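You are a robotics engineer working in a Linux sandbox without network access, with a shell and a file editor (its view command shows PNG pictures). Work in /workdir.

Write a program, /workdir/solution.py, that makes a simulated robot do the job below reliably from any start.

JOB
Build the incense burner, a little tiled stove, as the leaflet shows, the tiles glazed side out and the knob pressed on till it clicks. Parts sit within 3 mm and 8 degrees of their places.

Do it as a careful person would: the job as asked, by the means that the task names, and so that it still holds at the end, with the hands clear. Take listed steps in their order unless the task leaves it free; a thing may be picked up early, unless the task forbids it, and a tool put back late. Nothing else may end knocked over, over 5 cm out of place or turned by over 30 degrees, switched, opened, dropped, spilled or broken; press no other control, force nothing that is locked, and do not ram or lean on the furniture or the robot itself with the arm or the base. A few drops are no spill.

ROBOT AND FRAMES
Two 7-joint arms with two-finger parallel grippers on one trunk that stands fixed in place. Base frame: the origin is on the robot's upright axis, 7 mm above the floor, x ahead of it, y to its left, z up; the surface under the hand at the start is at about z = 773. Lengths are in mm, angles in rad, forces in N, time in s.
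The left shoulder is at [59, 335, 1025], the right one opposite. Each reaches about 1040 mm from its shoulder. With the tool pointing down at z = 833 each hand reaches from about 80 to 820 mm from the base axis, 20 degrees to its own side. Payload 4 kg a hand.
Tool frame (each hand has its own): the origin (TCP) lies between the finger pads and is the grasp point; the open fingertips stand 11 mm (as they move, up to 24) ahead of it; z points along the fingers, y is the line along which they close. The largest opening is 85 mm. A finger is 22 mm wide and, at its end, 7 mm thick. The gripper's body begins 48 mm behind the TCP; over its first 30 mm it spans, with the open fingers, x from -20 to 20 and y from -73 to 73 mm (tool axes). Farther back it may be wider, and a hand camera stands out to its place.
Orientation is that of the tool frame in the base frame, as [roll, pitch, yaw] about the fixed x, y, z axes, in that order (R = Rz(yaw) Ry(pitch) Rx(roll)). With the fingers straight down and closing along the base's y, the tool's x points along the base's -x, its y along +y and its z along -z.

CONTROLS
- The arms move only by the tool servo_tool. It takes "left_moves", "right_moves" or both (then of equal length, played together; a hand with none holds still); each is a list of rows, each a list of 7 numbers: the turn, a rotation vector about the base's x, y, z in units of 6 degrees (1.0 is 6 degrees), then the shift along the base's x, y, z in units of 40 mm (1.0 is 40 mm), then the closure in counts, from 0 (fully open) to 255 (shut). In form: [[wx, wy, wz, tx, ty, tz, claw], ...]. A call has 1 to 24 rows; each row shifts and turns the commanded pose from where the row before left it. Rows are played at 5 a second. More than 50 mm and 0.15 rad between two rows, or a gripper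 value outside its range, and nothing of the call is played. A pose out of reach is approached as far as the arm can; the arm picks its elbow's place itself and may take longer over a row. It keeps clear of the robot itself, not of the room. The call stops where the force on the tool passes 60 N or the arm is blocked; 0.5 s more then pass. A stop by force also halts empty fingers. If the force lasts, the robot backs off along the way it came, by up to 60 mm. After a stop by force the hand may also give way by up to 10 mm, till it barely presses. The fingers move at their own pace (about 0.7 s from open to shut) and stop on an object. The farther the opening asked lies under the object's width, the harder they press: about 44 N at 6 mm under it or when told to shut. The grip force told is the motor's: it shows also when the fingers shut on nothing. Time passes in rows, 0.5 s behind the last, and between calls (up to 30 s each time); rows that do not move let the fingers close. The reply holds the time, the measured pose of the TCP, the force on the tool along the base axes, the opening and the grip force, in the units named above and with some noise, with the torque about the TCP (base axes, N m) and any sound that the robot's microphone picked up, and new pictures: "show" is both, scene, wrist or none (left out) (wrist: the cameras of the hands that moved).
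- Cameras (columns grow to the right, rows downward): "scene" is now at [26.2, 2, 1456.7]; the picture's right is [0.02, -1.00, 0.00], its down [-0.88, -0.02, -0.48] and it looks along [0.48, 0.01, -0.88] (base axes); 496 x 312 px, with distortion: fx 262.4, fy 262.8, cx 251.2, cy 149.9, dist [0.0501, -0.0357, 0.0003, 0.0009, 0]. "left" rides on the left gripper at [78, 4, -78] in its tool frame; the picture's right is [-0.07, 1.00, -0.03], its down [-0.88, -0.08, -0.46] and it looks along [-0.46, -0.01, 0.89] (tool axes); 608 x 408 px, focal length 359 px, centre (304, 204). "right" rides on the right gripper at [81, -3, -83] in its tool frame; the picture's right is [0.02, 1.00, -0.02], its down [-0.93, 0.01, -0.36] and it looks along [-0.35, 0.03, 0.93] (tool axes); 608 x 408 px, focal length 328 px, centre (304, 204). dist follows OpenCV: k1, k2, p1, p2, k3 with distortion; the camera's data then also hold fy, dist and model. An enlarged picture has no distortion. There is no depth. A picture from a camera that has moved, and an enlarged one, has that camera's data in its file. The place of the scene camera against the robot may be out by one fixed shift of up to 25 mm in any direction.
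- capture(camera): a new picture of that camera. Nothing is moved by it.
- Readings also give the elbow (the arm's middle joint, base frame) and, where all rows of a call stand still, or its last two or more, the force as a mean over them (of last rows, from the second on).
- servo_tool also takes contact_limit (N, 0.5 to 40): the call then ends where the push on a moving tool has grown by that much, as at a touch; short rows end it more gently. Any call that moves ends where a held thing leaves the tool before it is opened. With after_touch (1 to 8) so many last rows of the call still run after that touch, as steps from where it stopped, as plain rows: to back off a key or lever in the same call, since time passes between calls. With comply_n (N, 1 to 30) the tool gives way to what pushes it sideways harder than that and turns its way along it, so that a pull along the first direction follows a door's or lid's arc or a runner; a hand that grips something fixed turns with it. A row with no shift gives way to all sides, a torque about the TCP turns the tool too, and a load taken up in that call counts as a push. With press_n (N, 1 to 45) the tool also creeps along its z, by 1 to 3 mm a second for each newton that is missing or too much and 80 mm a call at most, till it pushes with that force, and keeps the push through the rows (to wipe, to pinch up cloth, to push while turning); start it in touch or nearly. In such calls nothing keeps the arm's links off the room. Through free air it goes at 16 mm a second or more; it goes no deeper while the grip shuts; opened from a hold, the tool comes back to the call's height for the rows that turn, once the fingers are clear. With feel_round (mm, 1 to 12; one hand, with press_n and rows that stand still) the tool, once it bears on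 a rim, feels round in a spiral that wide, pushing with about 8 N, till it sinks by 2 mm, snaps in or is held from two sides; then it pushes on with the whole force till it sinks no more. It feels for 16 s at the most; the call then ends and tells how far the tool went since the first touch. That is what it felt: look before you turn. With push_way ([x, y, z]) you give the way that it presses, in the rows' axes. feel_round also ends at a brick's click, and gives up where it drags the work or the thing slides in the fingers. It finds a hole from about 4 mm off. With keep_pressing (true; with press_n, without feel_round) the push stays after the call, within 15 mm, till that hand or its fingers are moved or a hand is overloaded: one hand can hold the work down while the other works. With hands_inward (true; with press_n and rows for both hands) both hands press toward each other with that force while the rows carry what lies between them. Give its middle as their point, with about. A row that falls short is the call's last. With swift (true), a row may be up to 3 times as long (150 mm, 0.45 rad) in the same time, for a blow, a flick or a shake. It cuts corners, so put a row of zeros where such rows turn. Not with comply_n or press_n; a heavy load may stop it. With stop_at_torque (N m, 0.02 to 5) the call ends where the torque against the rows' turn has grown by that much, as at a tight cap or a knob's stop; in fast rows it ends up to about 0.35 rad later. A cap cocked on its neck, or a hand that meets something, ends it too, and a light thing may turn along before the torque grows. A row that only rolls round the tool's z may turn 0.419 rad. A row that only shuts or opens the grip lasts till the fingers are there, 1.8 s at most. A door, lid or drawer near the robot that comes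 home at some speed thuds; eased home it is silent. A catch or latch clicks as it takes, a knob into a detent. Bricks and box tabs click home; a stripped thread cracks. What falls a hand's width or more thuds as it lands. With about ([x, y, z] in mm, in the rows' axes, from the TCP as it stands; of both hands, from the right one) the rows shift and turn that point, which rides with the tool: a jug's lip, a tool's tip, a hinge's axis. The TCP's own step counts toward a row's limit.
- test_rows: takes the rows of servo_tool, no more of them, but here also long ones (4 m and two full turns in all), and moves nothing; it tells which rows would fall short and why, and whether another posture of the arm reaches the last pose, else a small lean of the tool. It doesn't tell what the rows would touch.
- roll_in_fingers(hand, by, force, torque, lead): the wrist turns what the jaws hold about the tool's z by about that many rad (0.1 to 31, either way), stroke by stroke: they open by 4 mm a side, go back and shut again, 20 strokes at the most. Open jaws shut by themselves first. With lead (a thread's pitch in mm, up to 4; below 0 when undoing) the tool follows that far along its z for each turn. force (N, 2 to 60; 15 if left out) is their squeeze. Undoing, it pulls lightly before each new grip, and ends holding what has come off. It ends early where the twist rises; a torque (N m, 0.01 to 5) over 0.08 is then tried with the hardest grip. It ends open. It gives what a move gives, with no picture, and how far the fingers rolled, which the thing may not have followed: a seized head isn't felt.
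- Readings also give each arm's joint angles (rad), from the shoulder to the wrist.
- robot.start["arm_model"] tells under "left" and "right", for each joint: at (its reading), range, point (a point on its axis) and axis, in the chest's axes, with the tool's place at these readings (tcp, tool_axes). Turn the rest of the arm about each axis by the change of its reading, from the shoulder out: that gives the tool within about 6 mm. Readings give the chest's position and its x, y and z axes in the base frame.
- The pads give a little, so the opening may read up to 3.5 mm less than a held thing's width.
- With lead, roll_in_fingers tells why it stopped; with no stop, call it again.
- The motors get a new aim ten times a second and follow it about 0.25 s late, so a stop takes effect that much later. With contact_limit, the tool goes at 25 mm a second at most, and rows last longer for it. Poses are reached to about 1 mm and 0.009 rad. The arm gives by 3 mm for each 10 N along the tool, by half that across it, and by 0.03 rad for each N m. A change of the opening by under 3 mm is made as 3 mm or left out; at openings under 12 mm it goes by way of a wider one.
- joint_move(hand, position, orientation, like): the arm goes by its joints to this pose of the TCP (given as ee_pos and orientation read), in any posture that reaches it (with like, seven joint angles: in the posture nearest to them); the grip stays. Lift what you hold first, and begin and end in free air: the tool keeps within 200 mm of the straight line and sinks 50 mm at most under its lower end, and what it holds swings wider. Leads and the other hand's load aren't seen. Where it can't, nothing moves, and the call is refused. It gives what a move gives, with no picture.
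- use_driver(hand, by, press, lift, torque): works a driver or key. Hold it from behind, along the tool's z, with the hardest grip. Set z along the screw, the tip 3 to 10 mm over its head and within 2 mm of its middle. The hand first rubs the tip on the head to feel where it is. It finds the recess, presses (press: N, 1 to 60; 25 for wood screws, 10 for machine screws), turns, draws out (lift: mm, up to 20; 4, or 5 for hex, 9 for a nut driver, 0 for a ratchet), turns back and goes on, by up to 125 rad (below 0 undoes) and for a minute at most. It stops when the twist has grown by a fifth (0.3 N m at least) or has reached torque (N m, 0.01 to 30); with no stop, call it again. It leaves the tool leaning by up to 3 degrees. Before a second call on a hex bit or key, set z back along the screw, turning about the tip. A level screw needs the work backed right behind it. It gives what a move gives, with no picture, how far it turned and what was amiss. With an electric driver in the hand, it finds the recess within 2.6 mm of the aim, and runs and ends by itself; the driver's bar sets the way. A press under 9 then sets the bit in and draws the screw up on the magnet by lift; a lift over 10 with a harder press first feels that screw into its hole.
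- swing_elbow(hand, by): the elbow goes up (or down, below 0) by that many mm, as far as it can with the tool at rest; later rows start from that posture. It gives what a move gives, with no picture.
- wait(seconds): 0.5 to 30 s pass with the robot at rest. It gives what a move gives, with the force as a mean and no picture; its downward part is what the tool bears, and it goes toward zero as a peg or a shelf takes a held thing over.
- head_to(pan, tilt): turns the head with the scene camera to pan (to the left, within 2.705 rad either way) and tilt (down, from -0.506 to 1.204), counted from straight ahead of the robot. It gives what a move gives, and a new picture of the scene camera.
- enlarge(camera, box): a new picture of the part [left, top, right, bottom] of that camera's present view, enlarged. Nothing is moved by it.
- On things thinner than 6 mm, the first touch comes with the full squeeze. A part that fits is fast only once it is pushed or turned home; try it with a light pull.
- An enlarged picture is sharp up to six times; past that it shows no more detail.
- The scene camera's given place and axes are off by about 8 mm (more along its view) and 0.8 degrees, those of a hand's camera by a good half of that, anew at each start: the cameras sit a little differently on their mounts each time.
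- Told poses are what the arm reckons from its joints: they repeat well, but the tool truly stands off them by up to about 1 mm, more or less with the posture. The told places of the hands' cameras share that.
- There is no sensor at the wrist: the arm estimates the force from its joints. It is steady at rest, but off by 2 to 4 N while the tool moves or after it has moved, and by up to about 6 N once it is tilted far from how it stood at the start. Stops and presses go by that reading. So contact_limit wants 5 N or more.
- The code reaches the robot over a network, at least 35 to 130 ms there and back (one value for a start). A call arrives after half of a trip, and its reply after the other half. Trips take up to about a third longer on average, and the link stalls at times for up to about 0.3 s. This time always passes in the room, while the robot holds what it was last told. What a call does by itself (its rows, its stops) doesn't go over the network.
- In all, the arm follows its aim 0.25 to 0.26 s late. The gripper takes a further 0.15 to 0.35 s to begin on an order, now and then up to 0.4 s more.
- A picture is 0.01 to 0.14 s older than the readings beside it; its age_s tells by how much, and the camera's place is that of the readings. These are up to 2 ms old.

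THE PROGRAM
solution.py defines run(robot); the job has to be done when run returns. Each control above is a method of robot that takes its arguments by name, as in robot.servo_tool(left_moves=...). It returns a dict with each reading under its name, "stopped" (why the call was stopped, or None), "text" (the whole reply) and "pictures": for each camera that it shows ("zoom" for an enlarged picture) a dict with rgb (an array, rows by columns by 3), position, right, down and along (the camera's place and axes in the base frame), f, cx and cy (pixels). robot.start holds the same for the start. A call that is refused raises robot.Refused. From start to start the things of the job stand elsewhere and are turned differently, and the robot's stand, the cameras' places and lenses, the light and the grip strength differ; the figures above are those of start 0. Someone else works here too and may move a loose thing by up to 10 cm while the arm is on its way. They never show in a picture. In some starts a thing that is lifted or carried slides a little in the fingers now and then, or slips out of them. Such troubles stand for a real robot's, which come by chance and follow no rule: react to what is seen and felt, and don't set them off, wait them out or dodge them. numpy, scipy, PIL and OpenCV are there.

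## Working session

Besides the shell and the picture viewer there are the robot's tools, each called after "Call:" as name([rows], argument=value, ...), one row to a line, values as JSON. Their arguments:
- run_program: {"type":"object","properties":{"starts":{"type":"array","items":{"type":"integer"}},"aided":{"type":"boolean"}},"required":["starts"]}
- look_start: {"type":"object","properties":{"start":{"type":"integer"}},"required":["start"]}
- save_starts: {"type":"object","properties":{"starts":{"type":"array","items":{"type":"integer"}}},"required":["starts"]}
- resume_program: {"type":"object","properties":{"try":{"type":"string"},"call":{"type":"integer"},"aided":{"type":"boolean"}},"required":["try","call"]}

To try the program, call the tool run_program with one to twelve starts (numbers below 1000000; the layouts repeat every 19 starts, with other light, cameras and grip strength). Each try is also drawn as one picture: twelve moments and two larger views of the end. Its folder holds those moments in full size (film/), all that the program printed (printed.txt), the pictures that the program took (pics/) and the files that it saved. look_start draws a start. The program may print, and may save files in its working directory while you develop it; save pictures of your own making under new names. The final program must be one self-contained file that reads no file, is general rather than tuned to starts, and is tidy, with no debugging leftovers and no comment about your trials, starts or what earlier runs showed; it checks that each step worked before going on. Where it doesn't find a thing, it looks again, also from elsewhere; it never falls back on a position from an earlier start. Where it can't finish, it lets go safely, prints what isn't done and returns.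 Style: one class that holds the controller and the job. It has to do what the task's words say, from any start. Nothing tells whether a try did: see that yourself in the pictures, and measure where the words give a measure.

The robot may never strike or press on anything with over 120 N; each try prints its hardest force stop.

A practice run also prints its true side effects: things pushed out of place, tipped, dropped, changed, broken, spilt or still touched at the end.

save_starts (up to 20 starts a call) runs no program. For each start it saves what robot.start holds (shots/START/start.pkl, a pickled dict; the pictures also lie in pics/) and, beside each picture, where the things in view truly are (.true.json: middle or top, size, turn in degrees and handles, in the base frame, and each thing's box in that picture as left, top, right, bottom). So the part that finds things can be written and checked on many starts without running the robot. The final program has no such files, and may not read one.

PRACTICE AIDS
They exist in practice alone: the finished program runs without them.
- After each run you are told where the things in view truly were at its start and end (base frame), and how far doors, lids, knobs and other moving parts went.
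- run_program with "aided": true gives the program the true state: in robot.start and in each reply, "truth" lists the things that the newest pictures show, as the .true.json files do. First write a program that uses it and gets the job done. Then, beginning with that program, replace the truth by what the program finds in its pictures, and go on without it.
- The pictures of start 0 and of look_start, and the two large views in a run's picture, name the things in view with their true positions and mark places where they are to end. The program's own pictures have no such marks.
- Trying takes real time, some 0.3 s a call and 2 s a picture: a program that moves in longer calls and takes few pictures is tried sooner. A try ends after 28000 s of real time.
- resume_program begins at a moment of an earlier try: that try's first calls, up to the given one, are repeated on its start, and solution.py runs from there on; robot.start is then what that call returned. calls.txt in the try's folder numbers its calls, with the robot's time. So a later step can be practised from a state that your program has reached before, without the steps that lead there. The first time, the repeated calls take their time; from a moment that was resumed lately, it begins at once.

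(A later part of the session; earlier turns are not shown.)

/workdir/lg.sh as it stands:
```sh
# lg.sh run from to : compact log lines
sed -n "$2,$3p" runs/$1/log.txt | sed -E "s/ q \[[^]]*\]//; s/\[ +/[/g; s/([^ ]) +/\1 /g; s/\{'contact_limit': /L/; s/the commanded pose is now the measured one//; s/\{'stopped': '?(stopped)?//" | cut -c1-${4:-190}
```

```bash
cd /workdir && cat src/g_see.py
```

```text
    # ------------------------------------------------------------ measuring things

    def read_colours(self, view):
        """Sorts a view's pixels by colour, with the board as the grey card."""
        if view.colours is None:
            where = locate(view, apply(self.board.pose, lattice(np.arange(-115, 116, 5), np.arange(-425, 426, 5))))
            tones = sample(view.tone, where[in_picture(view, where)])
            if view.hand.grey is not None:
                change = 2 * np.log(tones / view.hand.grey)
                tones = tones[(np.ptp(change, axis=1) < 0.12) & (abs(change[:, 1]) < 0.4)]
            if len(tones) > 250:
                view.hand.grey = np.median(tones, axis=0)
            height = (view.tool @ view.hand.mount)[2, 3] - self.board.pose[2, 3]
            view.colours = np.dstack([colour_maps(view, view.hand.grey), edge_maps(view, round(view.focal / height))])

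    def screens(self, view, middle, radius, apart_from=()):
        """The fingers, and the things that may hide some of this ball from the camera."""
        camera = camera_from_base(view)
        way = unit(apply(camera, middle))
        screens = [finger_screen(view)]
        for thing in self.others(*apart_from):
            shape = self.shape(thing.kind)
            place = inverse(view.hand.mount) @ view.hand.grip if thing is view.hand.load else camera @ thing.pose
            if norm(np.cross(way, apply(place, shape.middle))) < shape.radius + radius:
                screens.append((shape, place, -0.3))
        return screens

    def measure(self, kind, place, views, apart_from=(), spread=LOOSE, reaches=(2.5, 2, 1.5, 1, 1, 0.7), axes=np.eye(3)):
        """Fits a part to the views, from a pose near its own. The quality tells how well it fits (up to 1)."""
        shape = self.shape(kind)
        centred = place @ pose(shape.middle)

        def moved(change):
            return nudged(centred, np.r_[axes @ change[:3], axes @ change[3:]]) @ pose(-shape.middle)

        sights = [(view, shape, lambda change, camera=camera_from_base(view): camera @ moved(change),
                   self.screens(view, centred[:3, 3], shape.radius, apart_from))
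                  for view in views if in_picture(view, locate(view, apply(place, shape.edge[::20]))).any()]
        fit = fit_edges(sights, spread, reaches)
        matches = [[0.0] * 4]
        for view, _, to_camera, screens in sights:
            self.read_colours(view)
            matches.append(colour_matches(view, shape, to_camera(fit.values), screens))
        fit.kind, fit.pose, fit.colour = kind, moved(fit.values), np.concatenate(matches).mean()
        fit.quality = fit.share * fit.count / (fit.count + 15) * fit.colour ** 0.4
        return fit

    def improve(self, fit, views, apart_from=(), enough=0.68):
        """Fits again from shifted and tipped poses for as long as that helps."""
        shape = self.shape(fit.kind)
        changes = np.diag([3.5] * 3 + [min(0.4, 8 / shape.radius)] * 3)
        for _ in range(4):
            if fit.quality > enough:
                break
            starts = [fit.pose @ nudged(pose(shape.middle), change) @ pose(-shape.middle)
                      for change in np.vstack([changes, -changes, np.zeros(6)])]
            best = max((self.measure(fit.kind, start, views, apart_from) for start in starts), key=lambda f: f.quality)
            gain, fit = best.quality - fit.quality, best
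            if gain < 0.03:
                break
        return fit

    def overlaps(self, kind, place, other, margin=-1.5):
        """Whether a good share of a part's surface lies inside another thing, grown by the margin."""
        shape, other_shape = self.shape(kind), self.shape(other.kind)
        if norm(apply(place, shape.middle) - self.middle(other)) > shape.radius + other_shape.radius:
            return False
        points = (shape.skin + margin * shape.normal)[::len(shape.skin) // 100 + 1]
        return (depths(other_shape, apply(inverse(other.pose) @ place, points)).min(1) < 0).mean() > 0.1

    def search(self, kind, views, count, middle, half, fallen=False):
        """The best fits of a kind of part, within half (along the board's x and y) of the middle."""
        shape, cell = self.shape(kind), 2.0 if self.shape(kind).radius < 40 else 3.5
        levels = (-9, -4.5, 0, 5, 10.5, 16) if fallen else (-9, -4.5, 0)
        centre = apply(inverse(self.board.pose), middle)
        xs, ys = (np.arange(centre[k] - half[k], centre[k] + half[k], cell) for k in (0, 1))
        field = apply(self.board.pose, [lattice(xs, ys, level) for level in levels])
        for view in views:
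            self.read_colours(view)
        guesses = []
        for up, colour in RESTS[kind] + FALLS[kind] * fallen:
            solids = [(apply(thing.pose, corners), own) for thing in self.things
                      for corners, own in zip(self.shape(thing.kind).solids, self.shape(thing.kind).colours)]
            top = self.board.pose[2, 3]
            solids = [corners for corners, own in solids if corners[:, 2].max() > top + (2 if own == colour else 20)]
            period = PERIODS.get(kind) if abs(up[2]) == 1 else 2 * np.pi
            guesses += sightings(views, [open_sight(view, solids) for view in views], shape, (up, colour), period, field, cell)
        fits = []
        for _, place in sorted(guesses, key=lambda guess: -guess[0]):
            near = [fit for fit in fits if self.overlaps(kind, place, fit)]
            alike = [fit for fit in near if fit.pose[2, :3] @ place[2, :3] > 0.7]
            if len(alike) < 3 and all(fit.quality < 0.6 for fit in near) and len(fits) < 5 * count + 20:
                place = self.measure(kind, place, views, spread=LEVEL, reaches=(2, 2, 1.5, 1)).pose
                fits.append(self.measure(kind, place, views, reaches=(1.2, 1, 0.7, 0.7)))
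        chosen = []
        for fit in sorted(fits, key=lambda fit: -fit.quality):
            taken = any(self.overlaps(kind, fit.pose, other, margin) for other in chosen for margin in (-1.5, 2.5))
            taken |= any(self.overlaps(kind, fit.pose, other, -3) for other in self.others(self.board))
            if not taken and len(chosen) < count + 2:
                fit = self.improve(fit, views, enough=0.6)
                flat = self.measure(kind, self.levelled(kind, fit.pose, 10), views, spread=LEVEL)
                chosen.append(flat if flat.quality > max(fit.quality - 0.08, 0.5) else fit)
        return [fit for fit in sorted(chosen, key=lambda fit: -fit.quality) if fit.quality > 0.44][:count]

    # ------------------------------------------------------------ getting to know the scene

    def spot_frame(self, hand, near):
        """Finds the frame roughly from high above, looking from other sides if need be."""
        for dx, dy, spin in ((0, 0, 0.7), (-60, 60, 1.6), (60, -60, 1.2), (-40, -150, 0.7), (0, 180, 1.2)):
            self.face(hand, near + (dx, dy, 0), 430, hand.side * spin, 0.2)
            view = self.wide_view(hand)
            place, likeness = match_frame(view, near + (dx, dy, 0), 180, np.radians(np.arange(0, 360, 5)))
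            if likeness > 0.65:
                return place, view
        raise Setback("the frame is not in sight")

    def calibrate(self):
        """Measures the frame, the kit's size and where the cameras truly sit, from views all round the frame."""
        self.things, self.board, self.scale, self.shapes = [], None, 1.0, {}
        rough, view = self.spot_frame(self.hands[1], np.array([460.0, 60.0, 785.0]))
        self.frame = self.add_thing("frame", rough)
        self.add_thing("leaflet", pose(rough[:3, 3] - 60 * X))
        views = [view]
        for hand in self.hands[::-1]:
            for distance, spin, pitch, roll in ((260, 0.3, -0.25, 0), (230, 0.8, 0.45, 0), (330, 1.57, -0.2, 0.4),
                                                (350, 1.7, 0.35, -0.2), (210, 2.9, 0.15, 0)):
                self.face(hand, self.middle(self.frame), distance, hand.side * spin, pitch, hand.side * roll)
                views.append(self.wide_view(hand))
        self.fit_cameras(views, rough)
        self.board = self.add_thing("board", pose(self.frame.pose[:3, 3] - 20 * X))
        beside = apply(self.frame.pose, self.scale * lattice(np.arange(-150, 151, 6), np.arange(-105, 106, 6), 1)).reshape(-1, 3)
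        beside = beside[depths(self.shape("frame"), apply(inverse(self.frame.pose), beside)).min(1) > 15]
        beside = beside[abs(beside[:, 0] - self.board.pose[0, 3]) < 70]
        for hand in self.hands:
            tones = [sample(view.tone, locate(view, beside)) for view in views if view.hand is hand]
            hand.grey = np.median(np.vstack(tones), axis=0)

    def fit_cameras(self, views, rough):
        """Fits the frame's pose and size, and each hand's camera mount and the offset of its pads, to the views."""
        spread = np.array([20, 20, 20, 1e-4, 1e-4, 0.1, 0.03] + [5, 5, 5, 0.01, 0.01, 0.01, 0.7, 0.7, 0.05] * 2)

        def own(hand, values):
            return values[7:16] if hand.side > 0 else values[16:]

        def to_camera(view, values):
            mount = nudged(view.hand.told_mount, own(view.hand, values))
            return inverse(view.tool @ mount) @ nudged(rough, values) @ np.diag([1 + values[6]] * 3 + [1])

        def pads_to_camera(hand, values):
            return inverse(nudged(hand.told_mount, own(hand, values))) @ pose(own(hand, values)[6:])

        def misfit(shares):
            seen = [pixels(view, apply(to_camera(view, shares * spread), marks)) for view in views]
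            return np.r_[shares, np.subtract(seen, matched).ravel() / 4]

        marks, yaws = [(-40, 0, BASE_TOP), (40, 0, BASE_TOP)], heading(rough[:3, 0]) + np.radians([-4, -2, 0, 2, 4])
        matched = [locate(view, apply(match_frame(view, rough[:3, 3], 35, yaws)[0], marks)) for view in views]
        start = least_squares(misfit, np.zeros(len(spread)), loss="soft_l1").x * spread
        sights = [(view, self.shape("frame"), partial(to_camera, view), [finger_screen(view, 8)]) for view in views]
        fit = fit_edges(sights, spread, (6, 5, 4, 4, 3, 3, 2, 2, 1.5, 1, 0.7, 0.7), start)
        if np.sort(fit.shares)[1] < 0.45 or abs(fit.values[6]) > 0.12:
            raise Setback("the views of the frame do not agree")
        pads = make_shape(PAD_FACES, spacing=0.7)
        sights += [(view, pads, partial(pads_to_camera, view.hand), []) for view in views]
        values = fit_edges(sights, spread, (2.5, 2, 1.5, 1, 1, 0.7, 0.5), fit.values).values
        for hand in self.hands:
            hand.mount, hand.pads = nudged(hand.told_mount, own(hand, values)), own(hand, values)[6:]
        self.frame.pose, self.scale, self.shapes = nudged(rough, values), 1 + values[6], {}

    def sweep(self):
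        """Fine views of the whole board and the table around it."""
        views = []
        for hand in self.hands:
            for across, roll in ((130, -0.3), (90, 0.3), (290, 0.3), (290, -0.3), (430, 0)):
                self.face(hand, apply(self.board.pose, (-15, hand.side * across, 0)), 350, hand.side * 1.57, 0.3, hand.side * roll)
                views.append(self.wide_view(hand, fine=True))
                self.read_colours(views[-1])
        return views

    def survey(self):
        """Finds the board and the loose parts."""
        self.things, self.missing = [thing for thing in self.things if thing.kind not in KIT], []
        views = self.sweep()
        place, likeness = match_board(views, self.scale, self.frame.pose[:3, 3])
        if likeness < 0.4:
            raise Setback("the board is not in sight")
        fits = [self.measure("board", place @ pose(Y * along), views, [self.board], LEVEL) for along in (-3, 0, 3)]
        for thing in self.loose("board", "leaflet"):
            thing.pose = max(fits, key=lambda fit: fit.share).pose
        for kind, count in KIT.items():
            fits = self.search(kind, views, count, apply(self.board.pose, 30 * X), (200, 480 if kind == "tile" else 570))
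            for fit in fits:
                self.add_thing(kind, fit.pose)
            self.missing += [Record(kind=kind, near=None) for _ in range(count - len(fits))]
        self.tell_door(views)

    def tell_door(self, views):
        """Marks the tile whose glazed face shows a dark plate in these views as the fire door."""
        plate = self.scale * lattice(np.arange(-12, 13, 2), np.arange(22, 31, 2), -4.3).reshape(-1, 3)[:, (0, 2, 1)]
        for tile in self.loose("tile"):
            for view in views:
                to_camera = camera_from_base(view) @ tile.pose
                if unit(inverse(to_camera)[:3, 3])[1] < -0.2:
                    screens = self.screens(view, self.middle(tile), 30, [tile])
                    points = apply(tile.pose, plate[unobstructed(view, self.shape("tile"), to_camera, plate, screens)])
                    tile.plate += look_up(view, locate(view, points), DARK).sum(), len(points)
        door = max(self.loose("tile"), key=lambda tile: tile.plate[0] / (tile.plate[1] + 10), default=None)
        if door and door.plate[0] > 0.5 * (door.plate[1] + 20):
            door.kind = "door"

    def seek_door(self):
        """Looks at the glazed faces, those seen least first, until the fire door shows."""
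        for tile in sorted(self.loose("tile"), key=lambda tile: tile.plate[1]):
            if self.loose("door"):
                break
            hand = self.nearer_hand(self.middle(tile))
            self.face(hand, self.middle(tile), 200, heading(tile.pose[:3, 1]), -0.15)
            view = self.wide_view(hand, fine=True)
            self.read_colours(view)
            self.tell_door([view])

    def nearer_hand(self, point):
        return min(self.hands, key=lambda hand: norm(point - hand.shoulder) + 1000 * bool(hand.load))

    def look_around(self, hand, point, distance, fine=True):
        """Views of a place from three sides."""
        views = []
        for spin, pitch, roll in ((1.57, 0.05, 0), (1.3, 0.5, 0.3), (1.8, 0.5, -0.3)):
            self.face(hand, point, distance, hand.side * spin, pitch, hand.side * roll)
            views.append(self.wide_view(hand, fine))
        return views

    def lose(self, thing, near):
        self.things = self.others(thing)
        self.missing.append(Record(kind=thing.kind, near=np.r_[near[:2], self.board.pose[2, 3]]))

    def find_again(self, entry, seat_place):
        """Looks for a missing part where it was last seen, and then everywhere."""
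        for near in (entry.near, None)[entry.near is None:]:
            if near is None:
                views, near, half = self.sweep(), apply(self.board.pose, 50 * X), (230, 590)
            else:
                views, half = self.look_around(self.nearer_hand(near), near, 300), (150, 150)
            fits = [fit for fit in [self.measure(entry.kind, seat_place, views)] if fit.quality > 0.5]
            fits += self.search(entry.kind, views, 1, near, half)
            if not fits or fits[0].quality < 0.6:
                fits += self.search(entry.kind, views, 1, near, half, fallen=True)
            if fits:
                self.add_thing(entry.kind, max(fits, key=lambda fit: fit.quality).pose)
                self.missing = [other for other in self.missing if other is not entry]
                return
        entry.near = None

    def move_stove(self, place):
        change = place @ inverse(self.frame.pose)
        for thing in self.things:
            if thing.built:
                thing.pose = change @ thing.pose

    def find_stove(self, hand):
        """Measures anew where the stove stands."""
        views = self.look_around(hand, self.frame.pose[:3, 3], 400, fine=False)
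        yaws, before = heading(self.frame.pose[:3, 0]) + np.radians(np.arange(-75, 76, 3)), self.frame.pose
        fits = []
        for start in [before] + [match_frame(view, before[:3, 3], 130, yaws)[0] for view in views]:
            self.move_stove(start)
            fits.append(self.measure("frame", start, views, [self.frame], LEVEL, (6, 5, 4, 3, 2, 2, 1, 1)))
        best = max(fits, key=lambda fit: fit.share)
        self.move_stove(best.pose if best.share > 0.4 else before)
        if best.share <= 0.4:
            raise Setback("the stove is not in sight")
        self.stove_in_doubt = False
```

```bash
cd /workdir && cat dev_tail.py exp_drop.py off.py; grep -n "no clear way" runs/017_start42/log.txt | head -3
```

```text
import pickle,time,traceback,copy
LOG=open('log.txt','w')
def say(*a): print(*a,file=LOG,flush=True)
np.set_printoptions(precision=2,suppress=True,linewidth=220)
class Counting:
    def __init__(s,r): s.r=r; s.n=0; s.start=r.start; s.Refused=r.Refused
    def __getattr__(s,k):
        f=getattr(s.r,k)
        def g(**a):
            s.n+=1
            return f(**a)
        return g
def brief(a):
    if isinstance(a,np.ndarray) and a.shape==(4,4): return f'{a[:3,3]} z{a[:3,2]} y{np.degrees(heading(a[:3,0])):.1f}'
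    if isinstance(a,Record):
        d=vars(a)
        if 'grasp' in d: return f'<plan {a.hand.name} {brief(a.part)} to {a.seat.name} cost {a.cost:.1f} w{a.grasp.width:.1f} gap{a.start.gap} {brief(a.grasp.local)}>'
        if 'quality' in d: return f"<fit {a.kind} q{a.quality:.2f} s{a.share:.2f} c{a.colour:.2f} n{a.count:.0f} v{a.values} {brief(a.pose)}>"
        return '<'+' '.join(str(d[k]) for k in ('name','kind') if k in d)+(' '+brief(d['pose']) if 'pose' in d else '')+'>'
    if isinstance(a,(list,tuple)): return '['+', '.join(brief(x) for x in a[:14])+']'
    if isinstance(a,float): return f'{a:.2f}'
    return str(a)[:200]
class Dev(StoveBuilder):
    tag=''; nv=0; depth=0
    def as_view(self,hand,picture,rgb):
        v=super().as_view(hand,picture,rgb)
        d={k:x for k,x in vars(v).items() if k not in('tone','hand','rgb')}
        d.update(jpg=cv2.imencode('.jpg',rgb[:,:,::-1],[cv2.IMWRITE_JPEG_QUALITY,97,cv2.IMWRITE_JPEG_SAMPLING_FACTOR,cv2.IMWRITE_JPEG_SAMPLING_FACTOR_444])[1],hand=hand.name,tag=self.tag,mount=hand.mount,state=self.state(),n=self.nv)
        with open('views.pkl','ab') as f: pickle.dump(d,f)
        say(' '*self.depth,'view',self.nv,self.tag); self.nv+=1
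        return v
    def state(self):
        return pickle.dumps({k:({a:b for a,b in v.items() if a not in('pictures','truth')} if k=='readings' else v) for k,v in vars(self).items() if k not in('robot','shapes','depth','tag','nv')})
    def play(self,hand,path,gap=None,**o):
        try: r=super().play(hand,path,gap,**o)
        finally:
            T=self.tool(hand); s=self.readings; h=hand.name
            extra={k:v for k,v in s.items() if not k.startswith(('left','right','chest','head')) and k not in('text','pictures','time_s','truth') and v is not None}
            say(' '*self.depth,'.',h[0],f'#{self.robot.n}',len(path),path[-1][:3,3],'err',(T-path[-1])[:3,3],'F',s[h+'_contact_force'],'gap',s[h+'_finger_gap'],s[h+'_grip_force'],'q',np.array(s[h+'_joint angles']).round(1),'t',s['time_s'],o or '',extra or '')
        return r
def traced(name,quiet=False):
    f=getattr(StoveBuilder,name)
    def g(self,*a,**k):
        old=self.tag
        if name in('measure','improve') and old in('search','improve') or name=='correct_height' and old=='sight_load': return f(self,*a,**k)
        if name in SAVE:
            with open('states.pkl','ab') as o: pickle.dump((self.robot.n,self.state()),o)
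        if not quiet: say(' '*self.depth+name,f'#{self.robot.n}',*[brief(x) for x in a])
        self.depth+=1; self.tag=name; t=time.process_time()
        try: r=f(self,*a,**k)
        except Setback as e:
            say(' '*self.depth+'!!',name,e); raise
        finally: self.depth-=1; self.tag=old
        if r is not None: say(' '*self.depth+'=',name,brief(r),'%.1fs'%(time.process_time()-t))
        return r
    setattr(Dev,name,g)
SAVE=['fill']
for n in 'spot_frame calibrate survey seek_door find_again find_stove lose fill pick put recover detour sight_load correct_height set_down press_knob centre_dome'.split():
    if hasattr(StoveBuilder,n): traced(n)
for n in 'search measure improve'.split():
    if hasattr(StoveBuilder,n): traced(n,True)
def run(robot):
    b=Dev(Counting(robot))
    pickle.dump({k:v for k,v in robot.start.items()},open('start.pkl','wb'))
    try:
        b.build()
        if all(s.done for s in b.seats):
            V=[]
            for h in b.hands: V+=b.look_around(h,b.middle(b.frame)+40*Z,330); b.park(h)
            F=StoveBuilder.measure(b,'frame',b.frame.pose,V,[b.frame]); b.move_stove(F.pose); o=''
            for t in b.things:
                if t.kind in('cornice','dome','knob','bench'):
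                    f=StoveBuilder.measure(b,t.kind,t.pose,V,[t],(2,2,2,.01,.01,.05)); o+=f" {t.kind[:3]}{((inverse(F.pose)@f.pose)[:3,3]-b.scale*STOVE_Y*Y).round(1)}"
            say('FINAL %.3f'%b.scale,o)
    except Exception: say(traceback.format_exc()); print('CRASH',traceback.format_exc()[-300:])
    with open('states.pkl','ab') as o: pickle.dump((b.robot.n,b.state()),o)

DROP=dict(tile=.2,door=.4,bench=.3,cornice=.5,dish=.5,cone=.5,dome=.5,knob=.5)
class Dropper(Dev):
    armed=None
    def pick(self,plan):
        if not hasattr(self,'rng'): self.rng=np.random.default_rng(int(self.hands[0].focal*1000)+SEED); self.dropped={}
        super().pick(plan)
        k=plan.part.kind; name=next(s.name for s in self.seats if not s.done)
        self.armed=name not in self.dropped and self.rng.random()<DROP[k]
        self.dropped[name]=1
    def play(self,hand,path,gap=None,**o):
        if self.armed and hand.load and len(path)>3:
            self.armed=False; n=int(self.rng.integers(1,len(path))); load,hand.load=hand.load,None
            super().play(hand,path[:n]); say('DROP',load.kind,self.tool(hand)[:3,3],n,len(path))
            super().play(hand,(path[n:]+path[-1:]*3)[:3],hand.width+14); hand.load=load
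            return super().play(hand,[hand.aim],0)
        return super().play(hand,path,gap,**o)
    def persist(self,step,done,tries):
        return super().persist(step,done,min(tries,6)) or True
SEED=1
Dev=Dropper
from devlib import *
import time,sys
exec(''.join(open(f).read() for f in sorted(glob.glob('/workdir/src/*.py'))))
KIND={'model bench':'bench','stove tile':'tile','fire door tile':'tile','stove cornice':'cornice','incense dish':'dish','incense cone':'cone','stove dome':'dome','dome knob':'knob'}
def setup(s,tags=['survey']):
    c=pickle.load(open('tmp/cal.pkl','rb'))[s]; d=f'runs/009_start{s}'
    b=StoveBuilder(Record(start=pickle.load(open(d+'/start.pkl','rb'))))
    for h in b.hands: h.mount=c[h.name]
    V,_=loadviews(d,tags,{h.name:h for h in b.hands}); b.scale=c['scale']
    b.frame=b.add_thing('frame',c['F']); b.board=b.add_thing('board',c['B2']); b.add_thing('leaflet',c['B2'])
    return b,V
def show(b,kind,P,V,n=2,size=200,apart=()):
    sh=b.shape(kind); m=apply(P,sh.middle); R=[]
    for v in V:
        sc=b.screens(v,m,sh.radius,apart); k=len(visible_edges(v,sh,camera_from_base(v)@P,sc))
        if k>5: R.append((k,v,sc))
    R.sort(key=lambda r:-r[0])
    return [draw(v,[(sh,camera_from_base(v)@P,sc)],2,crop=size) for k,v,sc in R[:n]]
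def records(f):
    R=[]
    with open(f,'rb') as o:
        while True:
            try: R.append(pickle.load(o))
            except EOFError: return R
def builder(d,state=None,cls=None):
    b=(cls or StoveBuilder)(Record(start=pickle.load(open(d+'/start.pkl','rb'))))
    vars(b).update(pickle.loads(state or records(d+'/states.pkl')[-1][1]))
    for h in b.hands:
        if not hasattr(h,'pads'): h.pads=np.zeros(3)
    for s in b.seats:
        if not hasattr(s,'enough'): s.enough=3
    return b
def asview(b,r):
    v=Record(**r); v.hand=[h for h in b.hands if h.name==r['hand']][0]; v.rgb=cv2.imdecode(r['jpg'],1)[:,:,::-1].copy()
    v.tone=toned(v.rgb,len(v.rgb)>500); v.colours=None; return v
def at_view(d,n):
    r=[r for r in records(d+'/views.pkl') if r['n']==n][0]; b=builder(d,r['state']); return b,asview(b,r)
242:  !! find_again no clear way for the left hand
243: !! fill no clear way for the left hand
247:  !! find_again no clear way for the left hand
```

```bash
cd /workdir && sh lg.sh 017_start42 215 260; cat src/b_models.py
```

```text
   . r #332 7 [382.28 19.06 1036.75] err [-0.68 -1.16 1.05] F [-0.7, -1.3, -2.8] gap 85.2 0.0 t 372.2 
   view 58 find_again
   . r #338 6 [395.7 -180.49 1036.51] err [-0.6 -0.81 1.29] F [1.0, 1.5, -3.5] gap 85.2 0.2 t 375.5 
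   view 59 find_again
   . r #344 7 [549.62 -180.32 1036.35] err [-0.02 -1.28 1.05] F [-1.5, -0.4, -1.7] gap 85.2 0.1 t 379.0 
   view 60 find_again
   . r #350 5 [482.06 -323.53 1047.38] err [0.14 -1.37 1.02] F [-0.2, -1.6, -1.3] gap 85.2 0.1 t 382.1 
   view 61 find_again
  = measure <fit bench q0.02 s0.20 c0.00 n350 v[-0.1 -1.03 -0.14 0.01 0.04 0. ] [520.52 63.18 802.54] z[0.03 -0.01 1. ] y-87.0> 0.0s
  = search [<fit bench q0.45 s0.65 c0.51 n149 v[-0.96 -0.49 -0.43 0.01 0. 0. ] [695.84 748.63 793.33] z[-0.35 -0.25 0.9 ] y-57.8>] 1.7s
  = search [<fit bench q0.49 s0.70 c0.59 n94 v[0.8 -1.42 0. -0. 0.01 0.02] [723.73 770.47 808.89] z[-0.82 -0.57 0.02] y16.5>] 12.7s
 detour #355 [<bench [723.73 770.47 808.89] z[-0.82 -0.57 0.02] y16.5>] <right bench bench>
 = detour <plan left <bench [723.73 770.47 808.89] z[-0.82 -0.57 0.02] y16.5> to free spot cost 9.3 w59.0 gap71 [-8.66 0. 37.51] z[0.52 0. -0.85] y180.0> 1.0s
 pick #355 <plan left <bench [723.73 770.47 808.89] z[-0.82 -0.57 0.02] y16.5> to free spot cost 9.3 w59.0 gap71 [-8.66 0. 37.51] z[0.52 0. -0.85] y180.0>
   . r #356 7 [390.3 -535.3 1054.8] err [-0.7 -2.2 1.4] F [1.1, -1.5, -2.6] gap 85.2 0.0 t 400.9 
   . l #358 26 [650.84 720. 849.27] err [2.06 -0.8 -0.07] F [2.5, 1.8, 0.9] gap 71.7 0.1 t 407.4 
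   view 62 pick
  = measure <fit bench q0.29 s0.42 c0.47 n257 v[0.89 -1.69 -0. 0. -0. 0.01] [724.51 768.96 809.25] z[-0.81 -0.58 -0. ] y66.9> 0.0s
  = measure <fit bench q0.21 s0.32 c0.41 n256 v[-0.56 -0.03 -0. 0. 0. -0.01] [722.1 771.99 809.24] z[-0.83 -0.56 0. ] y134.9> 0.0s
  = measure <fit bench q0.30 s0.43 c0.45 n256 v[0.21 -0.5 0. 0. -0. -0.02] [725.25 768.07 809.25] z[-0.83 -0.55 -0. ] y49.7> 0.0s
  = measure <fit bench q0.29 s0.44 c0.42 n257 v[0.04 -0.4 -0. -0. -0. -0. ] [724.02 766.71 809.25] z[-0.83 -0.55 -0. ] y24.9> 0.0s
  lose #360 <bench [723.74 770.47 809.25] z[-0.82 -0.57 0. ] y126.0> [710.48 761.29 809.25]
  !! pick the bench is not where it should be
 !! fill the bench is not where it should be
recover #360
fill #361 <right bench bench>
 find_again #361 <bench> [521.24 64.06 802.67] z[-0. 0. 1.] y-87.1
  !! find_again no clear way for the left hand
 !! fill no clear way for the left hand
recover #361
fill #362 <right bench bench>
 find_again #362 <bench> [521.24 64.06 802.67] z[-0. 0. 1.] y-87.1
  !! find_again no clear way for the left hand
 !! fill no clear way for the left hand
recover #362
fill #363 <lower front left door door>
 seek_door #363
 find_again #363 <bench> [488.97 172.05 807.55] z[-0. 0. 1.] y-87.1
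  !! find_again no clear way for the left hand
 !! fill no clear way for the left hand
recover #363
fill #364 <lower front left door door>
 seek_door #364
 find_again #364 <bench> [488.97 172.05 807.55] z[-0. 0. 1.] y-87.1
  !! find_again no clear way for the left hand
 !! fill no clear way for the left hand

# ---------------------------------------------------------------- the kit, at scale 1
# Each part's origin is the middle of its foot. The stove's front and a tile's glaze face -y.

BASE_TOP, POST_TOP, POST_PITCH, STOVE_Y = 16.0, 99.2, 54.75, 8.8
TILE_HEIGHT, CORNICE_PLUG, CORNICE_TOP = 41.2, 7.7, 16.2
BOARD_HALF, BOARD_THICKNESS = np.array([131.1, 448.8]), 9.3


def frame_solids():
    solids = [box((-103.75, 103.75), (-55.7, 55.7), (0, BASE_TOP), WHITE),
              box((-51.7, -3), (-51.8, -27.5), (BASE_TOP - 1, BASE_TOP + 0.3), DARK)]
    for i, j in product((-1, 1), repeat=2):
        solids.append(box((i * 74.6, i * 95.4), (STOVE_Y + j * 17.8, STOVE_Y + j * 25.2),
                          (BASE_TOP - 1, BASE_TOP + 0.07), GREY))
    a, b = 4.6, 7.7
    middle = [((-a, a), (-b, b)), ((-b, b), (a, b)), ((-b, b), (-b, -a))]
    corner = [((-a, b), (-a, b)), ((a, b), (-b, b)), ((-b, b), (a, b)), ((-b, -a), (-b, -a))]
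    for i, j in product((-1, 0, 1), (-1, 1)):
        for xs, ys in corner if i else middle:
            solids.append(box(i * POST_PITCH + (i or 1) * np.array(xs), STOVE_Y + j * (POST_PITCH / 2 + np.array(ys)),
                              (BASE_TOP, POST_TOP), GREEN))
    return solids


def board_solids():
    """The work board with its racks; the origin is on its top, and x points to the leaflet."""
    deep, wide = BOARD_HALF
    solids = [box((-deep, deep), (-wide, wide), (-BOARD_THICKNESS, -0.1), TAN),
              box((4.9 - deep, deep - 4.9), (4.9 - wide, wide - 4.9), (-1, 0), GREY)]
    for x, end, rail in product((-24.5, -93.0), (-1, 1), (-1, 1)):
        solids.append(box((x + rail * 4.9, x + rail * 11.4), (end * 127.3, end * 318.6), (0, 10.7), TAN))
    return solids


def leaflet_solids():
    """The room that the leaflet and its stand may take behind the board."""
    return [(np.array([(x, y, z) for y in (-236, 176) for x, z in ((139, -9), (255, 275), (330, 275), (330, -9))],
                      float), WHITE)]


TILE = [rounded((-22.4, 22.4), (-0.6, 3.6), (0, TILE_HEIGHT), 1.0, TAN),
        rounded((-22.4, 22.4), (-3.6, -0.6), (0, TILE_HEIGHT), 1.0, GREEN)]
BENCH_LEGS = [box((-9.5, 9.5), (end * 18.6, end * 24.35), (0, 21.9), TAN) for end in (-1, 1)]
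SOLIDS = {
    "frame": frame_solids(),
    "board": board_solids(),
    "leaflet": leaflet_solids(),
    "tile": TILE,
    "door": TILE + [box((-15.7, 15.7), (-4.2, -3.6), (5.5, 33.5), DARK), box((-13.5, -4.5), (-5.4, -4.2), (18, 21.5), BRASS)],
    "bench": [rounded((-11.5, 11.5), (-29.9, 29.9), (27.6, 33.1), 1.9, RED),
              rounded((-11.6, 11.6), (-30.3, 30.3), (21.9, 27.6), 1.0, TAN)] + BENCH_LEGS,
    "cornice": [rounded((-67.3, 67.3), (-40, 40), (CORNICE_PLUG, CORNICE_TOP), 2.8, GREEN),
                rounded((-49.8, 49.8), (-18.3, 18.3), (0, CORNICE_PLUG + 2), 1.8, TAN),
                lathe([(22.1, CORNICE_TOP), (22.1, 24.3)], WHITE),
                lathe([(18.4, 23), (18.4, 24.37)], GREEN)],
    "dish": [lathe([(16.75, 0), (17.5, 0.75), (17.5, 16.85), (16.75, 17.6)], BRASS),
             lathe([(8.7, 17.75), (8.7, 17.85)], BRASS, 24)],
    "cone": [lathe([(6.7, 0), (6.7, 12.8), (1.5, 23.4)], BROWN, 24)],
    "dome": [lathe([(27.5, 0), (27.4, 22), (25.7, 32), (21.4, 40), (15, 45.5), (5, 48.5)], WHITE),
             lathe([(2.9, 48), (2.9, 55.5), (1.9, 57)], BRASS, 16)],
    "knob": [lathe([(7.8, 0), (7.8, 8.3)], GREEN, 24),
             lathe([(6.7, 8.3), (7.95, 12.6), (6.6, 17), (2.8, 21.2)], GREEN, 24)],
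}
KIT = {"cornice": 1, "dome": 1, "bench": 2, "dish": 1, "tile": 12, "cone": 1, "knob": 1}
# The turn about z after which a part looks the same; round parts have none.
PERIODS = {"tile": 2 * np.pi, "door": 2 * np.pi, "bench": np.pi, "cornice": np.pi}
# The parts that have play in their seats.
LOOSE_FITTING = ("cornice", "dish", "cone", "dome")
# How a part may stand, and how it may lie after a fall: its upward direction and the colour it shows.
RESTS = {"tile": [(Z, GREEN)], "door": [(Z, GREEN)], "cornice": [(Z, GREEN)],
         "bench": [(Z, RED), (unit(Z + 0.2 * Y), RED)], "dish": [(Z, BRASS), (unit(Z + 0.5 * X), BRASS)],
         "cone": [(Z, BROWN), (X, BROWN)], "dome": [(Z, WHITE), (unit(Z + 0.25 * X), WHITE)],
         "knob": [(X, GREEN), (Z, GREEN)]}
FALLS = {"tile": [(-Y, GREEN), (Y, TAN), (X, GREEN)], "door": [(-Y, DARK), (Y, TAN), (X, GREEN), (-X, GREEN)],
         "cornice": [(unit(Z + 0.2 * X), GREEN), (unit(Z + 0.3 * Y), GREEN)],
         "bench": [(X, RED), (Y, RED), (-Z, TAN)], "dish": [(X, BRASS), (-Z, BRASS)],
         "cone": [], "dome": [(X, WHITE), (unit(X - Z), WHITE)], "knob": []}
# The ways to hold a part: the turn that takes its y to the fingers' closing line, its width there, the point
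# between the pads, how far the fingertips reach past that point, the tool's pitches, and how much less it is liked.
BY_X, BY_Y, BY_Z = Z * np.pi / 2, Z * 0, X * np.pi / 2
# Half a finger pad's outline: how far each corner is from its middle line, and behind its tip.
PAD_OUTLINE = ((11, 37.5), (11, 3.5), (9.5, 1.3), (7.3, 0))
SLIGHT, STEEP, SQUARE = (0, 0.14, 0.28, 0.42), (0.55, 0.7, 0.8, 0.9, 1.05), (1.3, 1.57, 1.85)
TILE_HOLDS = [(BY_Y, 8, (x, 0, 34), inset, SLIGHT[:3], 0.1 * abs(x) + cost)
              for x in (-4, 0, 4) for inset, cost in ((10.5, 0), (7.5, 0.8), (5.5, 1.5))]
TILE_HOLDS += [(BY_Y, 8, (x, 0, 33), 8, STEEP + SLIGHT[3:], 4) for x in (-13, 0, 13)]
TILE_HOLDS += [(BY_X, 44.8, (0, y, 22), 0, STEEP + SLIGHT[:1] + SQUARE[1:2], 4) for y in (-5.5, -4.5, -2, 2, 4.5, 5.5)]


def lying_holds(kind, radius):
    """Holds on a small round part that lies on its side, all as deep as the board allows.

    The first are aslant, to stand it up. The others are for tight places: off its middle, end to end, or askew.
    """
    def corner(lean):
        return max(x * np.sin(lean) - back * np.cos(lean) for x, back in PAD_OUTLINE)

    holds = []
    for pitch in STEEP:
        inset = (radius - 0.7 - corner(np.pi / 2 - pitch)) / np.sin(pitch)
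        holds.append((BY_Y, 2 * radius, (0, 0, 0.5 + inset * np.cos(pitch) + corner(pitch)), inset, [pitch], 2))
    for (angle, cost), aside in product(((0, 2), (90, 4), (30, 7), (-30, 7), (60, 7), (-60, 7)), (-8, -4.5, 0, 4.5, 8)):
        closing = X * np.radians(angle)
        corners = np.vstack([points for points, _ in SOLIDS[kind]]) @ rot(closing)
        point = rot(closing) @ (np.ptp(corners[:, 1]) / 2 * Y + corners.min(0) * Y + (9 * np.cos(closing[0]) + aside) * Z)
        for pitches, spare, extra in (([1.57], 1, 0), ([1.25, 1.9], 3.5, 16), ([0.9, 2.25], 5, 20)):
            holds.append((closing, np.ptp(corners[:, 1]), point, radius - spare, pitches, cost + extra + 0.04 * aside ** 2))
    return holds


HOLDS = {"tile": TILE_HOLDS, "door": TILE_HOLDS,
         "bench": [(BY_Y, 60.6, (0, 0, 26), 9, SLIGHT, 0), (BY_X, 23.2, (0, 0, 26), 7, SLIGHT, 0.8),
                   (BY_Y, 60.6, (0, 0, 24), 3, STEEP + SQUARE + (2.2, 2.36, 2.5), 3),
                   (BY_X, 23.2, (0, 0, 26), 7, STEEP + SQUARE, 3)],
         "cornice": [(Z * k * np.pi / 8, 44.2, (0, 0, 21), 4.3 - 8 * pitch, [pitch], 5 * pitch)
                     for k in range(8) for pitch in SLIGHT[:3]],
         "dish": [(BY_Y, 35, (0, 0, 14), 5.5, SLIGHT, 0), (BY_Y, 35, (0, 0, 14), 3, SLIGHT, 4),
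                  (BY_Y, 35, (0, 0, 10), 2, STEEP + SQUARE + (2.36,), 3)],
         "dome": [(BY_Y, 55, (0, 0, 17), 8, SLIGHT, 0), (BY_Y, 55, (0, 0, 17), 4, SLIGHT, 1.5),
                  (BY_Y, 55, (0, 0, 18), 7, STEEP + SQUARE, 3)],
         "cone": [(BY_Y, 13.4, (x, 0, 10), inset, SLIGHT, 0.3 * abs(x) + cost)
                  for x in (-5, 0, 5) for inset, cost in ((4, 0), (2, 5))] + lying_holds("cone", 6.7),
         "knob": [(BY_Y, 15.7, (0, 0, 9), 5.5, SLIGHT[:2], 0)] + lying_holds("knob", 7.85)}


def seat_list():
    """The leaflet's steps: name, kind, what it sits on, place and yaw there, and the depth of its way in."""
    half, end = POST_PITCH / 2, POST_PITCH
    bays = [("front left", -half, -half, 0), ("front right", half, -half, 0), ("right", end, 0, 1),
            ("back right", half, half, 2), ("back left", -half, half, 2), ("left", -end, 0, 3)]
    seats = [(f"{name} bench", "bench", "frame", (x, STOVE_Y, BASE_TOP - 5.2), 0, 5.2)
             for name, x in (("left", -85), ("right", 85))]
    for row, z in (("lower", BASE_TOP), ("upper", BASE_TOP + TILE_HEIGHT)):
        for name, x, y, quarters in bays:
            kind = "door" if (row, name) == ("lower", "front left") else "tile"
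            seats.append((f"{row} {name} {kind}", kind, "frame", (x, STOVE_Y + y, z), quarters * np.pi / 2, POST_TOP - z))
    return seats + [("cornice", "cornice", "frame", (0, STOVE_Y, POST_TOP - CORNICE_PLUG), 0, CORNICE_PLUG),
                    ("dish", "dish", "cornice", (0, 0, CORNICE_TOP), 0, 8.1),
                    ("cone", "cone", "dish", (0, 0, 11.3), 0, 6.3),
                    ("dome", "dome", "cornice", (0, 0, CORNICE_TOP), 0, 33.0),
                    ("knob", "knob", "dome", (0, 0, 48.5), 0, 8.5)]


# ---------------------------------------------------------------- the hand, in its tool frame

def fingertip(gap):
    """How far the fingertips stand ahead of the TCP at this opening."""
    return 11 + np.sqrt(57.15 ** 2 - (gap / 2 - 5) ** 2) - np.sqrt(57.15 ** 2 - 37.5 ** 2)


def pad_solids(gap):
    tip = fingertip(gap)
    outline = [(side * x, tip - back) for side in (-1, 1) for x, back in PAD_OUTLINE]
    return [(np.array([(x, side * (gap / 2 + y), z) for x, z in outline for y in (0, 6.5)]), DARK) for side in (-1, 1)]


def finger_solids(gap):
    tip, inner = fingertip(gap), gap / 2
    links = [(7.5, [(inner + y, tip - back) for y in (6, 12.8) for back in (4.5, 38)]),
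             (14.5, [(inner, tip - 37.5), (inner + 14, tip - 37.5), (inner + 33, tip - 44), (inner + 33, tip - 58),
                     (inner, tip - 58)]),
             (15.0, [(inner + 20, tip - 50), (inner + 33, tip - 48), (68, tip - 88), (68, tip - 106), (30, -100)]),
             (15.0, [(inner, tip - 44), (inner + 12, tip - 44), (19, -82), (7, -82)]),
             (19.5, [(0.62 * inner + y, tip - 63) for y in (2, 15)] + [(19, -82), (7, -82)])]
    return pad_solids(gap) + [(np.array([(x, side * y, z) for y, z in outline for x in (-half, half)]), DARK)
                              for half, outline in links for side in (-1, 1)]


# The pads' bright side faces, which the camera sees, with the fingers fully open.
PAD_FACES = [box((11.75, 11.85), (side * 43.67, side * 48.73), (-27.4, 6.4), GREY) for side in (-1, 1)]
BODY_SOLIDS = [(np.array([(x, s * y, z) for x in (-20, 20) for s in (-1, 1) for y, z in ((22, -48), (43, -82), (43, -98))],
                         float), DARK),
               lathe([(22, -88), (39, -98), (47, -150), (50, -350)], DARK, 12),
               box((-60, -30), (-20, 20), (-125, -78), DARK),
               box((56, 112), (-28, 28), (-122, -62), DARK),
               box((30, 90), (-52, 52), (-170, -108), DARK)]


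@cache
def hand_model(gap):
    """The fingers as a shape, and points all over the hand, at an opening in whole mm."""
    fingers = make_shape(finger_solids(gap), spacing=6, skin_spacing=9)
    body = make_shape(BODY_SOLIDS, spacing=14, skin_spacing=16)
    return Record(fingers=fingers, points=np.vstack([fingers.corners, fingers.edge, fingers.skin,
                                                     body.corners, body.edge[body.flatness < 0.6], body.skin]))
```

```bash
cd /workdir && cat src/e_arm.py; grep -n "def straight_path" -A22 src/a_geo.py
```

```text
# ---------------------------------------------------------------- the arms' reach

DOWN = np.diag([-1.0, 1.0, -1.0])
UPPER_ARM, FOREARM, WRIST_TO_TOOL = 420.8, 314.3, 309.5


def tool_axes(spin, pitch=0.0, roll=0.0):
    """Fingers down, spun about the upright, then tipped about the tool's y and x."""
    return rot(Z * spin) @ DOWN @ rot(Y * pitch) @ rot(X * roll)


def lean_and_spin(tool):
    lean = shortest_turn(-Z, tool[:3, 2])
    return rotvec(lean), heading(-lean.T @ tool[:3, 0])


def posture(shoulder, tool):
    """With the elbow up: the margin (mm) to the arm's limits, and the last joint's angle."""
    reach = tool[:3, 3] - WRIST_TO_TOOL * tool[:3, 2] - shoulder
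    span = norm(reach)
    way = reach / span
    along = (UPPER_ARM ** 2 - FOREARM ** 2 + span ** 2) / (2 * span)
    up = Z + 0.25 * np.sign(shoulder[1]) * Y
    elbow = along * way + np.sqrt(max(UPPER_ARM ** 2 - along ** 2, 1.0)) * unit(up - (up @ way) * way)
    forearm = unit(reach - elbow) @ tool[:3, :3]
    bend = np.arccos(np.clip(forearm[2], -1, 1))
    margin = min(span - 250, 722 - span, (bend - 0.22) * 200, (1.98 - bend) * 200, reach[0] - 90)
    return margin, heading(forearm)


def straight_path(start, end, extra_spin=0.0, step=42.0):
    """Poses from start (left out) to end, one for each row, slower at both ends."""
    (lean, spin), (end_lean, end_spin) = lean_and_spin(start), lean_and_spin(end)
    swing, shift = wrap(end_spin - spin) + extra_spin, end[:3, 3] - start[:3, 3]
    rows = max(norm(shift) / step, (abs(swing) + norm(end_lean - lean)) / 0.14)
    lengths = np.r_[0.5, np.ones(int(np.ceil(rows)) - 1), 0.5] if rows > 0.5 else np.ones(1)
    return [pose(start[:3, 3] + s * shift, rot(lean + s * (end_lean - lean)) @ tool_axes(spin + s * swing))
            for s in np.cumsum(lengths) / lengths.sum()]
```

```bash
cd /workdir && grep -n -v "^ *\. \|view \|= measure" runs/017_start42/log.txt | sed -n 1,45p | sed -E "s/\[ +/[/g; s/([^ ]) +/\1 /g" | cut -c1-210 | sed -n 12,45p; ls runs/017_start42 runs/017_start42/film
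```

```text
60:fill #96 <left bench bench>
61: pick #96 <plan left <bench [340.19 573.95 792.05] z[-0. 0. 1.] y116.0> to left bench cost 0.8 w59.0 gap71 [-1.5 0. 35.95] z[0.14 0. -0.99] y180.0>
72: put #103 <left> <left bench bench>
76: sight_load #107 <left> <>
78: = sight_load 0.57 0.1s
90:fill #115 <right bench bench>
91: pick #115 <plan left <bench [480.94 -196.75 792.05] z[0. -0. 1.] y0.9> to right bench cost 0.7 w59.0 gap71 [-1.5 0. 35.95] z[0.14 0. -0.99] y180.0>
102: put #123 <left> <right bench bench>
104:DROP bench [478.8 -196.9 932.1] 2 20
106: lose #126 <bench [480.99 -196.97 792.04] z[-0. 0. 1.] y1.1> [484.1 -166.7 946.8]
108: !! put the bench slipped from the left hand
109: !! fill the bench slipped from the left hand
110:recover #126
111:fill #127 <right bench bench>
112: find_again #127 <bench> [521.24 64.06 802.67] z[-0. 0. 1.] y-87.1
121: = search [] 0.2s
122: = search [] 0.1s
146: = search [] 1.7s
147: = search [] 12.1s
148: !! fill no bench is in sight
149:recover #208
150:fill #209 <right bench bench>
151: find_again #209 <bench> [521.24 64.06 802.67] z[-0. 0. 1.] y-87.1
175: = search [<fit bench q0.45 s0.62 c0.56 n175 v[0.01 0.01 -0. -0. -0. 0. ] [693.36 716.8 797.46] z[0.17 0.11 0.98] y120.4>] 1.8s
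176: = search [<fit bench q0.45 s0.62 c0.56 n175 v[0.01 0.01 -0. -0. -0. 0. ] [693.36 716.8 797.46] z[0.17 0.11 0.98] y120.4>] 9.7s
177: detour #271 [<bench [693.36 716.8 797.46] z[0.17 0.11 0.98] y120.4>] <right bench bench>
178: = detour <plan left <bench [693.36 716.8 797.46] z[0.17 0.11 0.98] y120.4> to free spot cost 3.6 w22.6 gap35 [0. 7.28 41.64] z[-0. -0.41 -0.91] y-90.0> 1.0s
179: pick #271 <plan left <bench [693.36 716.8 797.46] z[0.17 0.11 0.98] y120.4> to free spot cost 3.6 w22.6 gap35 [0. 7.28 41.64] z[-0. -0.41 -0.91] y-90.0>
187: lose #275 <bench [693.36 716.8 796.94] z[0.17 0.11 0.98] y120.4> [696.03 718.63 812.73]
188: !! pick the bench is not where it should be
189: !! fill the bench is not where it should be
190:recover #275
191:fill #276 <right bench bench>
192: find_again #276 <bench> [521.24 64.06 802.67] z[-0. 0. 1.] y-87.1
runs/017_start42:
calls.txt
film
film.png
log.txt
pics
printed.txt
solution.py
start.pkl
states.pkl
views.pkl

runs/017_start42/film:
00_0s.png
01_26s.png
02_53s.png
03_74s.png
04_128s.png
05_162s.png
06_202s.png
07_254s.png
08_330s.png
09_401s.png
10_496s.png
11_589s.png
```

```bash
cd /workdir && sed -n 112,122p runs/017_start42/log.txt | cut -c1-100; cat vw.py; cat t33.py
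```

```text
 find_again #127 <bench> [521.24  64.06 802.67] z[-0.  0.  1.] y-87.1
   . l #128 19 [ 388.   535.1 1054.8] err [ 0.2 -1.2 -0.9] F [-1.3, 0.3, -0.5] gap 0.0 42.2 q [-1.  
   . r #129 11 [ 484.08 -167.76 1004.78] err [ 0.62 -0.84 -0.48] F [0.0, -0.8, -1.4] gap 85.2 0.0 q 
   view 25 find_again
   . r #135 7 [ 447.36 -269.2   974.81] err [ 0.14 -1.3  -0.21] F [-1.7, -0.6, -2.1] gap 85.2 0.1 q 
   view 26 find_again
   . r #141 7 [ 525.04 -267.58  974.82] err [ 0.26 -0.32 -0.22] F [0.7, -2.1, -1.8] gap 85.2 0.1 q [
   view 27 find_again
  = measure <fit bench q0.00 s0.00 c0.00 n0 v[0. 0. 0. 0. 0. 0.] [521.24  64.06 802.67] z[-0.  0.  1
  = search [] 0.2s
  = search [] 0.1s
from off import *
# vw.py run n n n : views with the believed models drawn
def pic(d,r,k=1.0):
    b=builder(d,r['state']); v=asview(b,r); items=[]
    for t in b.things:
        if t.kind=='leaflet': continue
        P=v.tool@v.hand.grip if t is v.hand.load else t.pose; sh=b.shape(t.kind)
        items.append((sh,camera_from_base(v)@P,b.screens(v,apply(P,sh.middle),sh.radius,[t])))
    im=draw(v,items,k*608/v.rgb.shape[1]); cv2.putText(im,f"{r['n']} {r['tag']}",(3,14),0,.5,(0,255,255)); return im
if __name__=='__main__':
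    ims=[]
    for a in sys.argv[1:]:
        if '_' in a: d='runs/'+a; R={r['n']:r for r in records(d+'/views.pkl')}
        else: ims.append(pic(d,R[int(a)]))
    mont(ims,'tmp/a.png',3 if len(ims)!=4 else 2)
from off import *
np.set_printoptions(precision=2,suppress=True,linewidth=200)
d='runs/015_start25'; R=[r for r in records(d+'/views.pkl') if r['tag']=='survey']
b=builder(d,records(d+'/states.pkl')[0][1]); V=[asview(b,r) for r in R]
old=b.loose('bench'); b.things=[t for t in b.things if t.kind in('frame','board','leaflet','cornice','dome')]
for f in b.search('bench',V,2,apply(b.board.pose,30*X),(200,570)): print(f.quality,f.share,f.pose[:3,3],f.pose[:3,2])
ims=show(b,'bench',old[1].pose,V,4,280)
P=b.levelled('bench',old[1].pose,12)
for dx in (0,1.5,3):
    f=b.measure('bench',pose(dx*unit(np.array([.14,.08,0])))@P,V,spread=LEVEL); print(f.quality,f.share,f.pose[:3,3],f.pose[:3,2])
ims+=show(b,'bench',f.pose,V,4,280)
mont(ims,'tmp/a.png',4)
```

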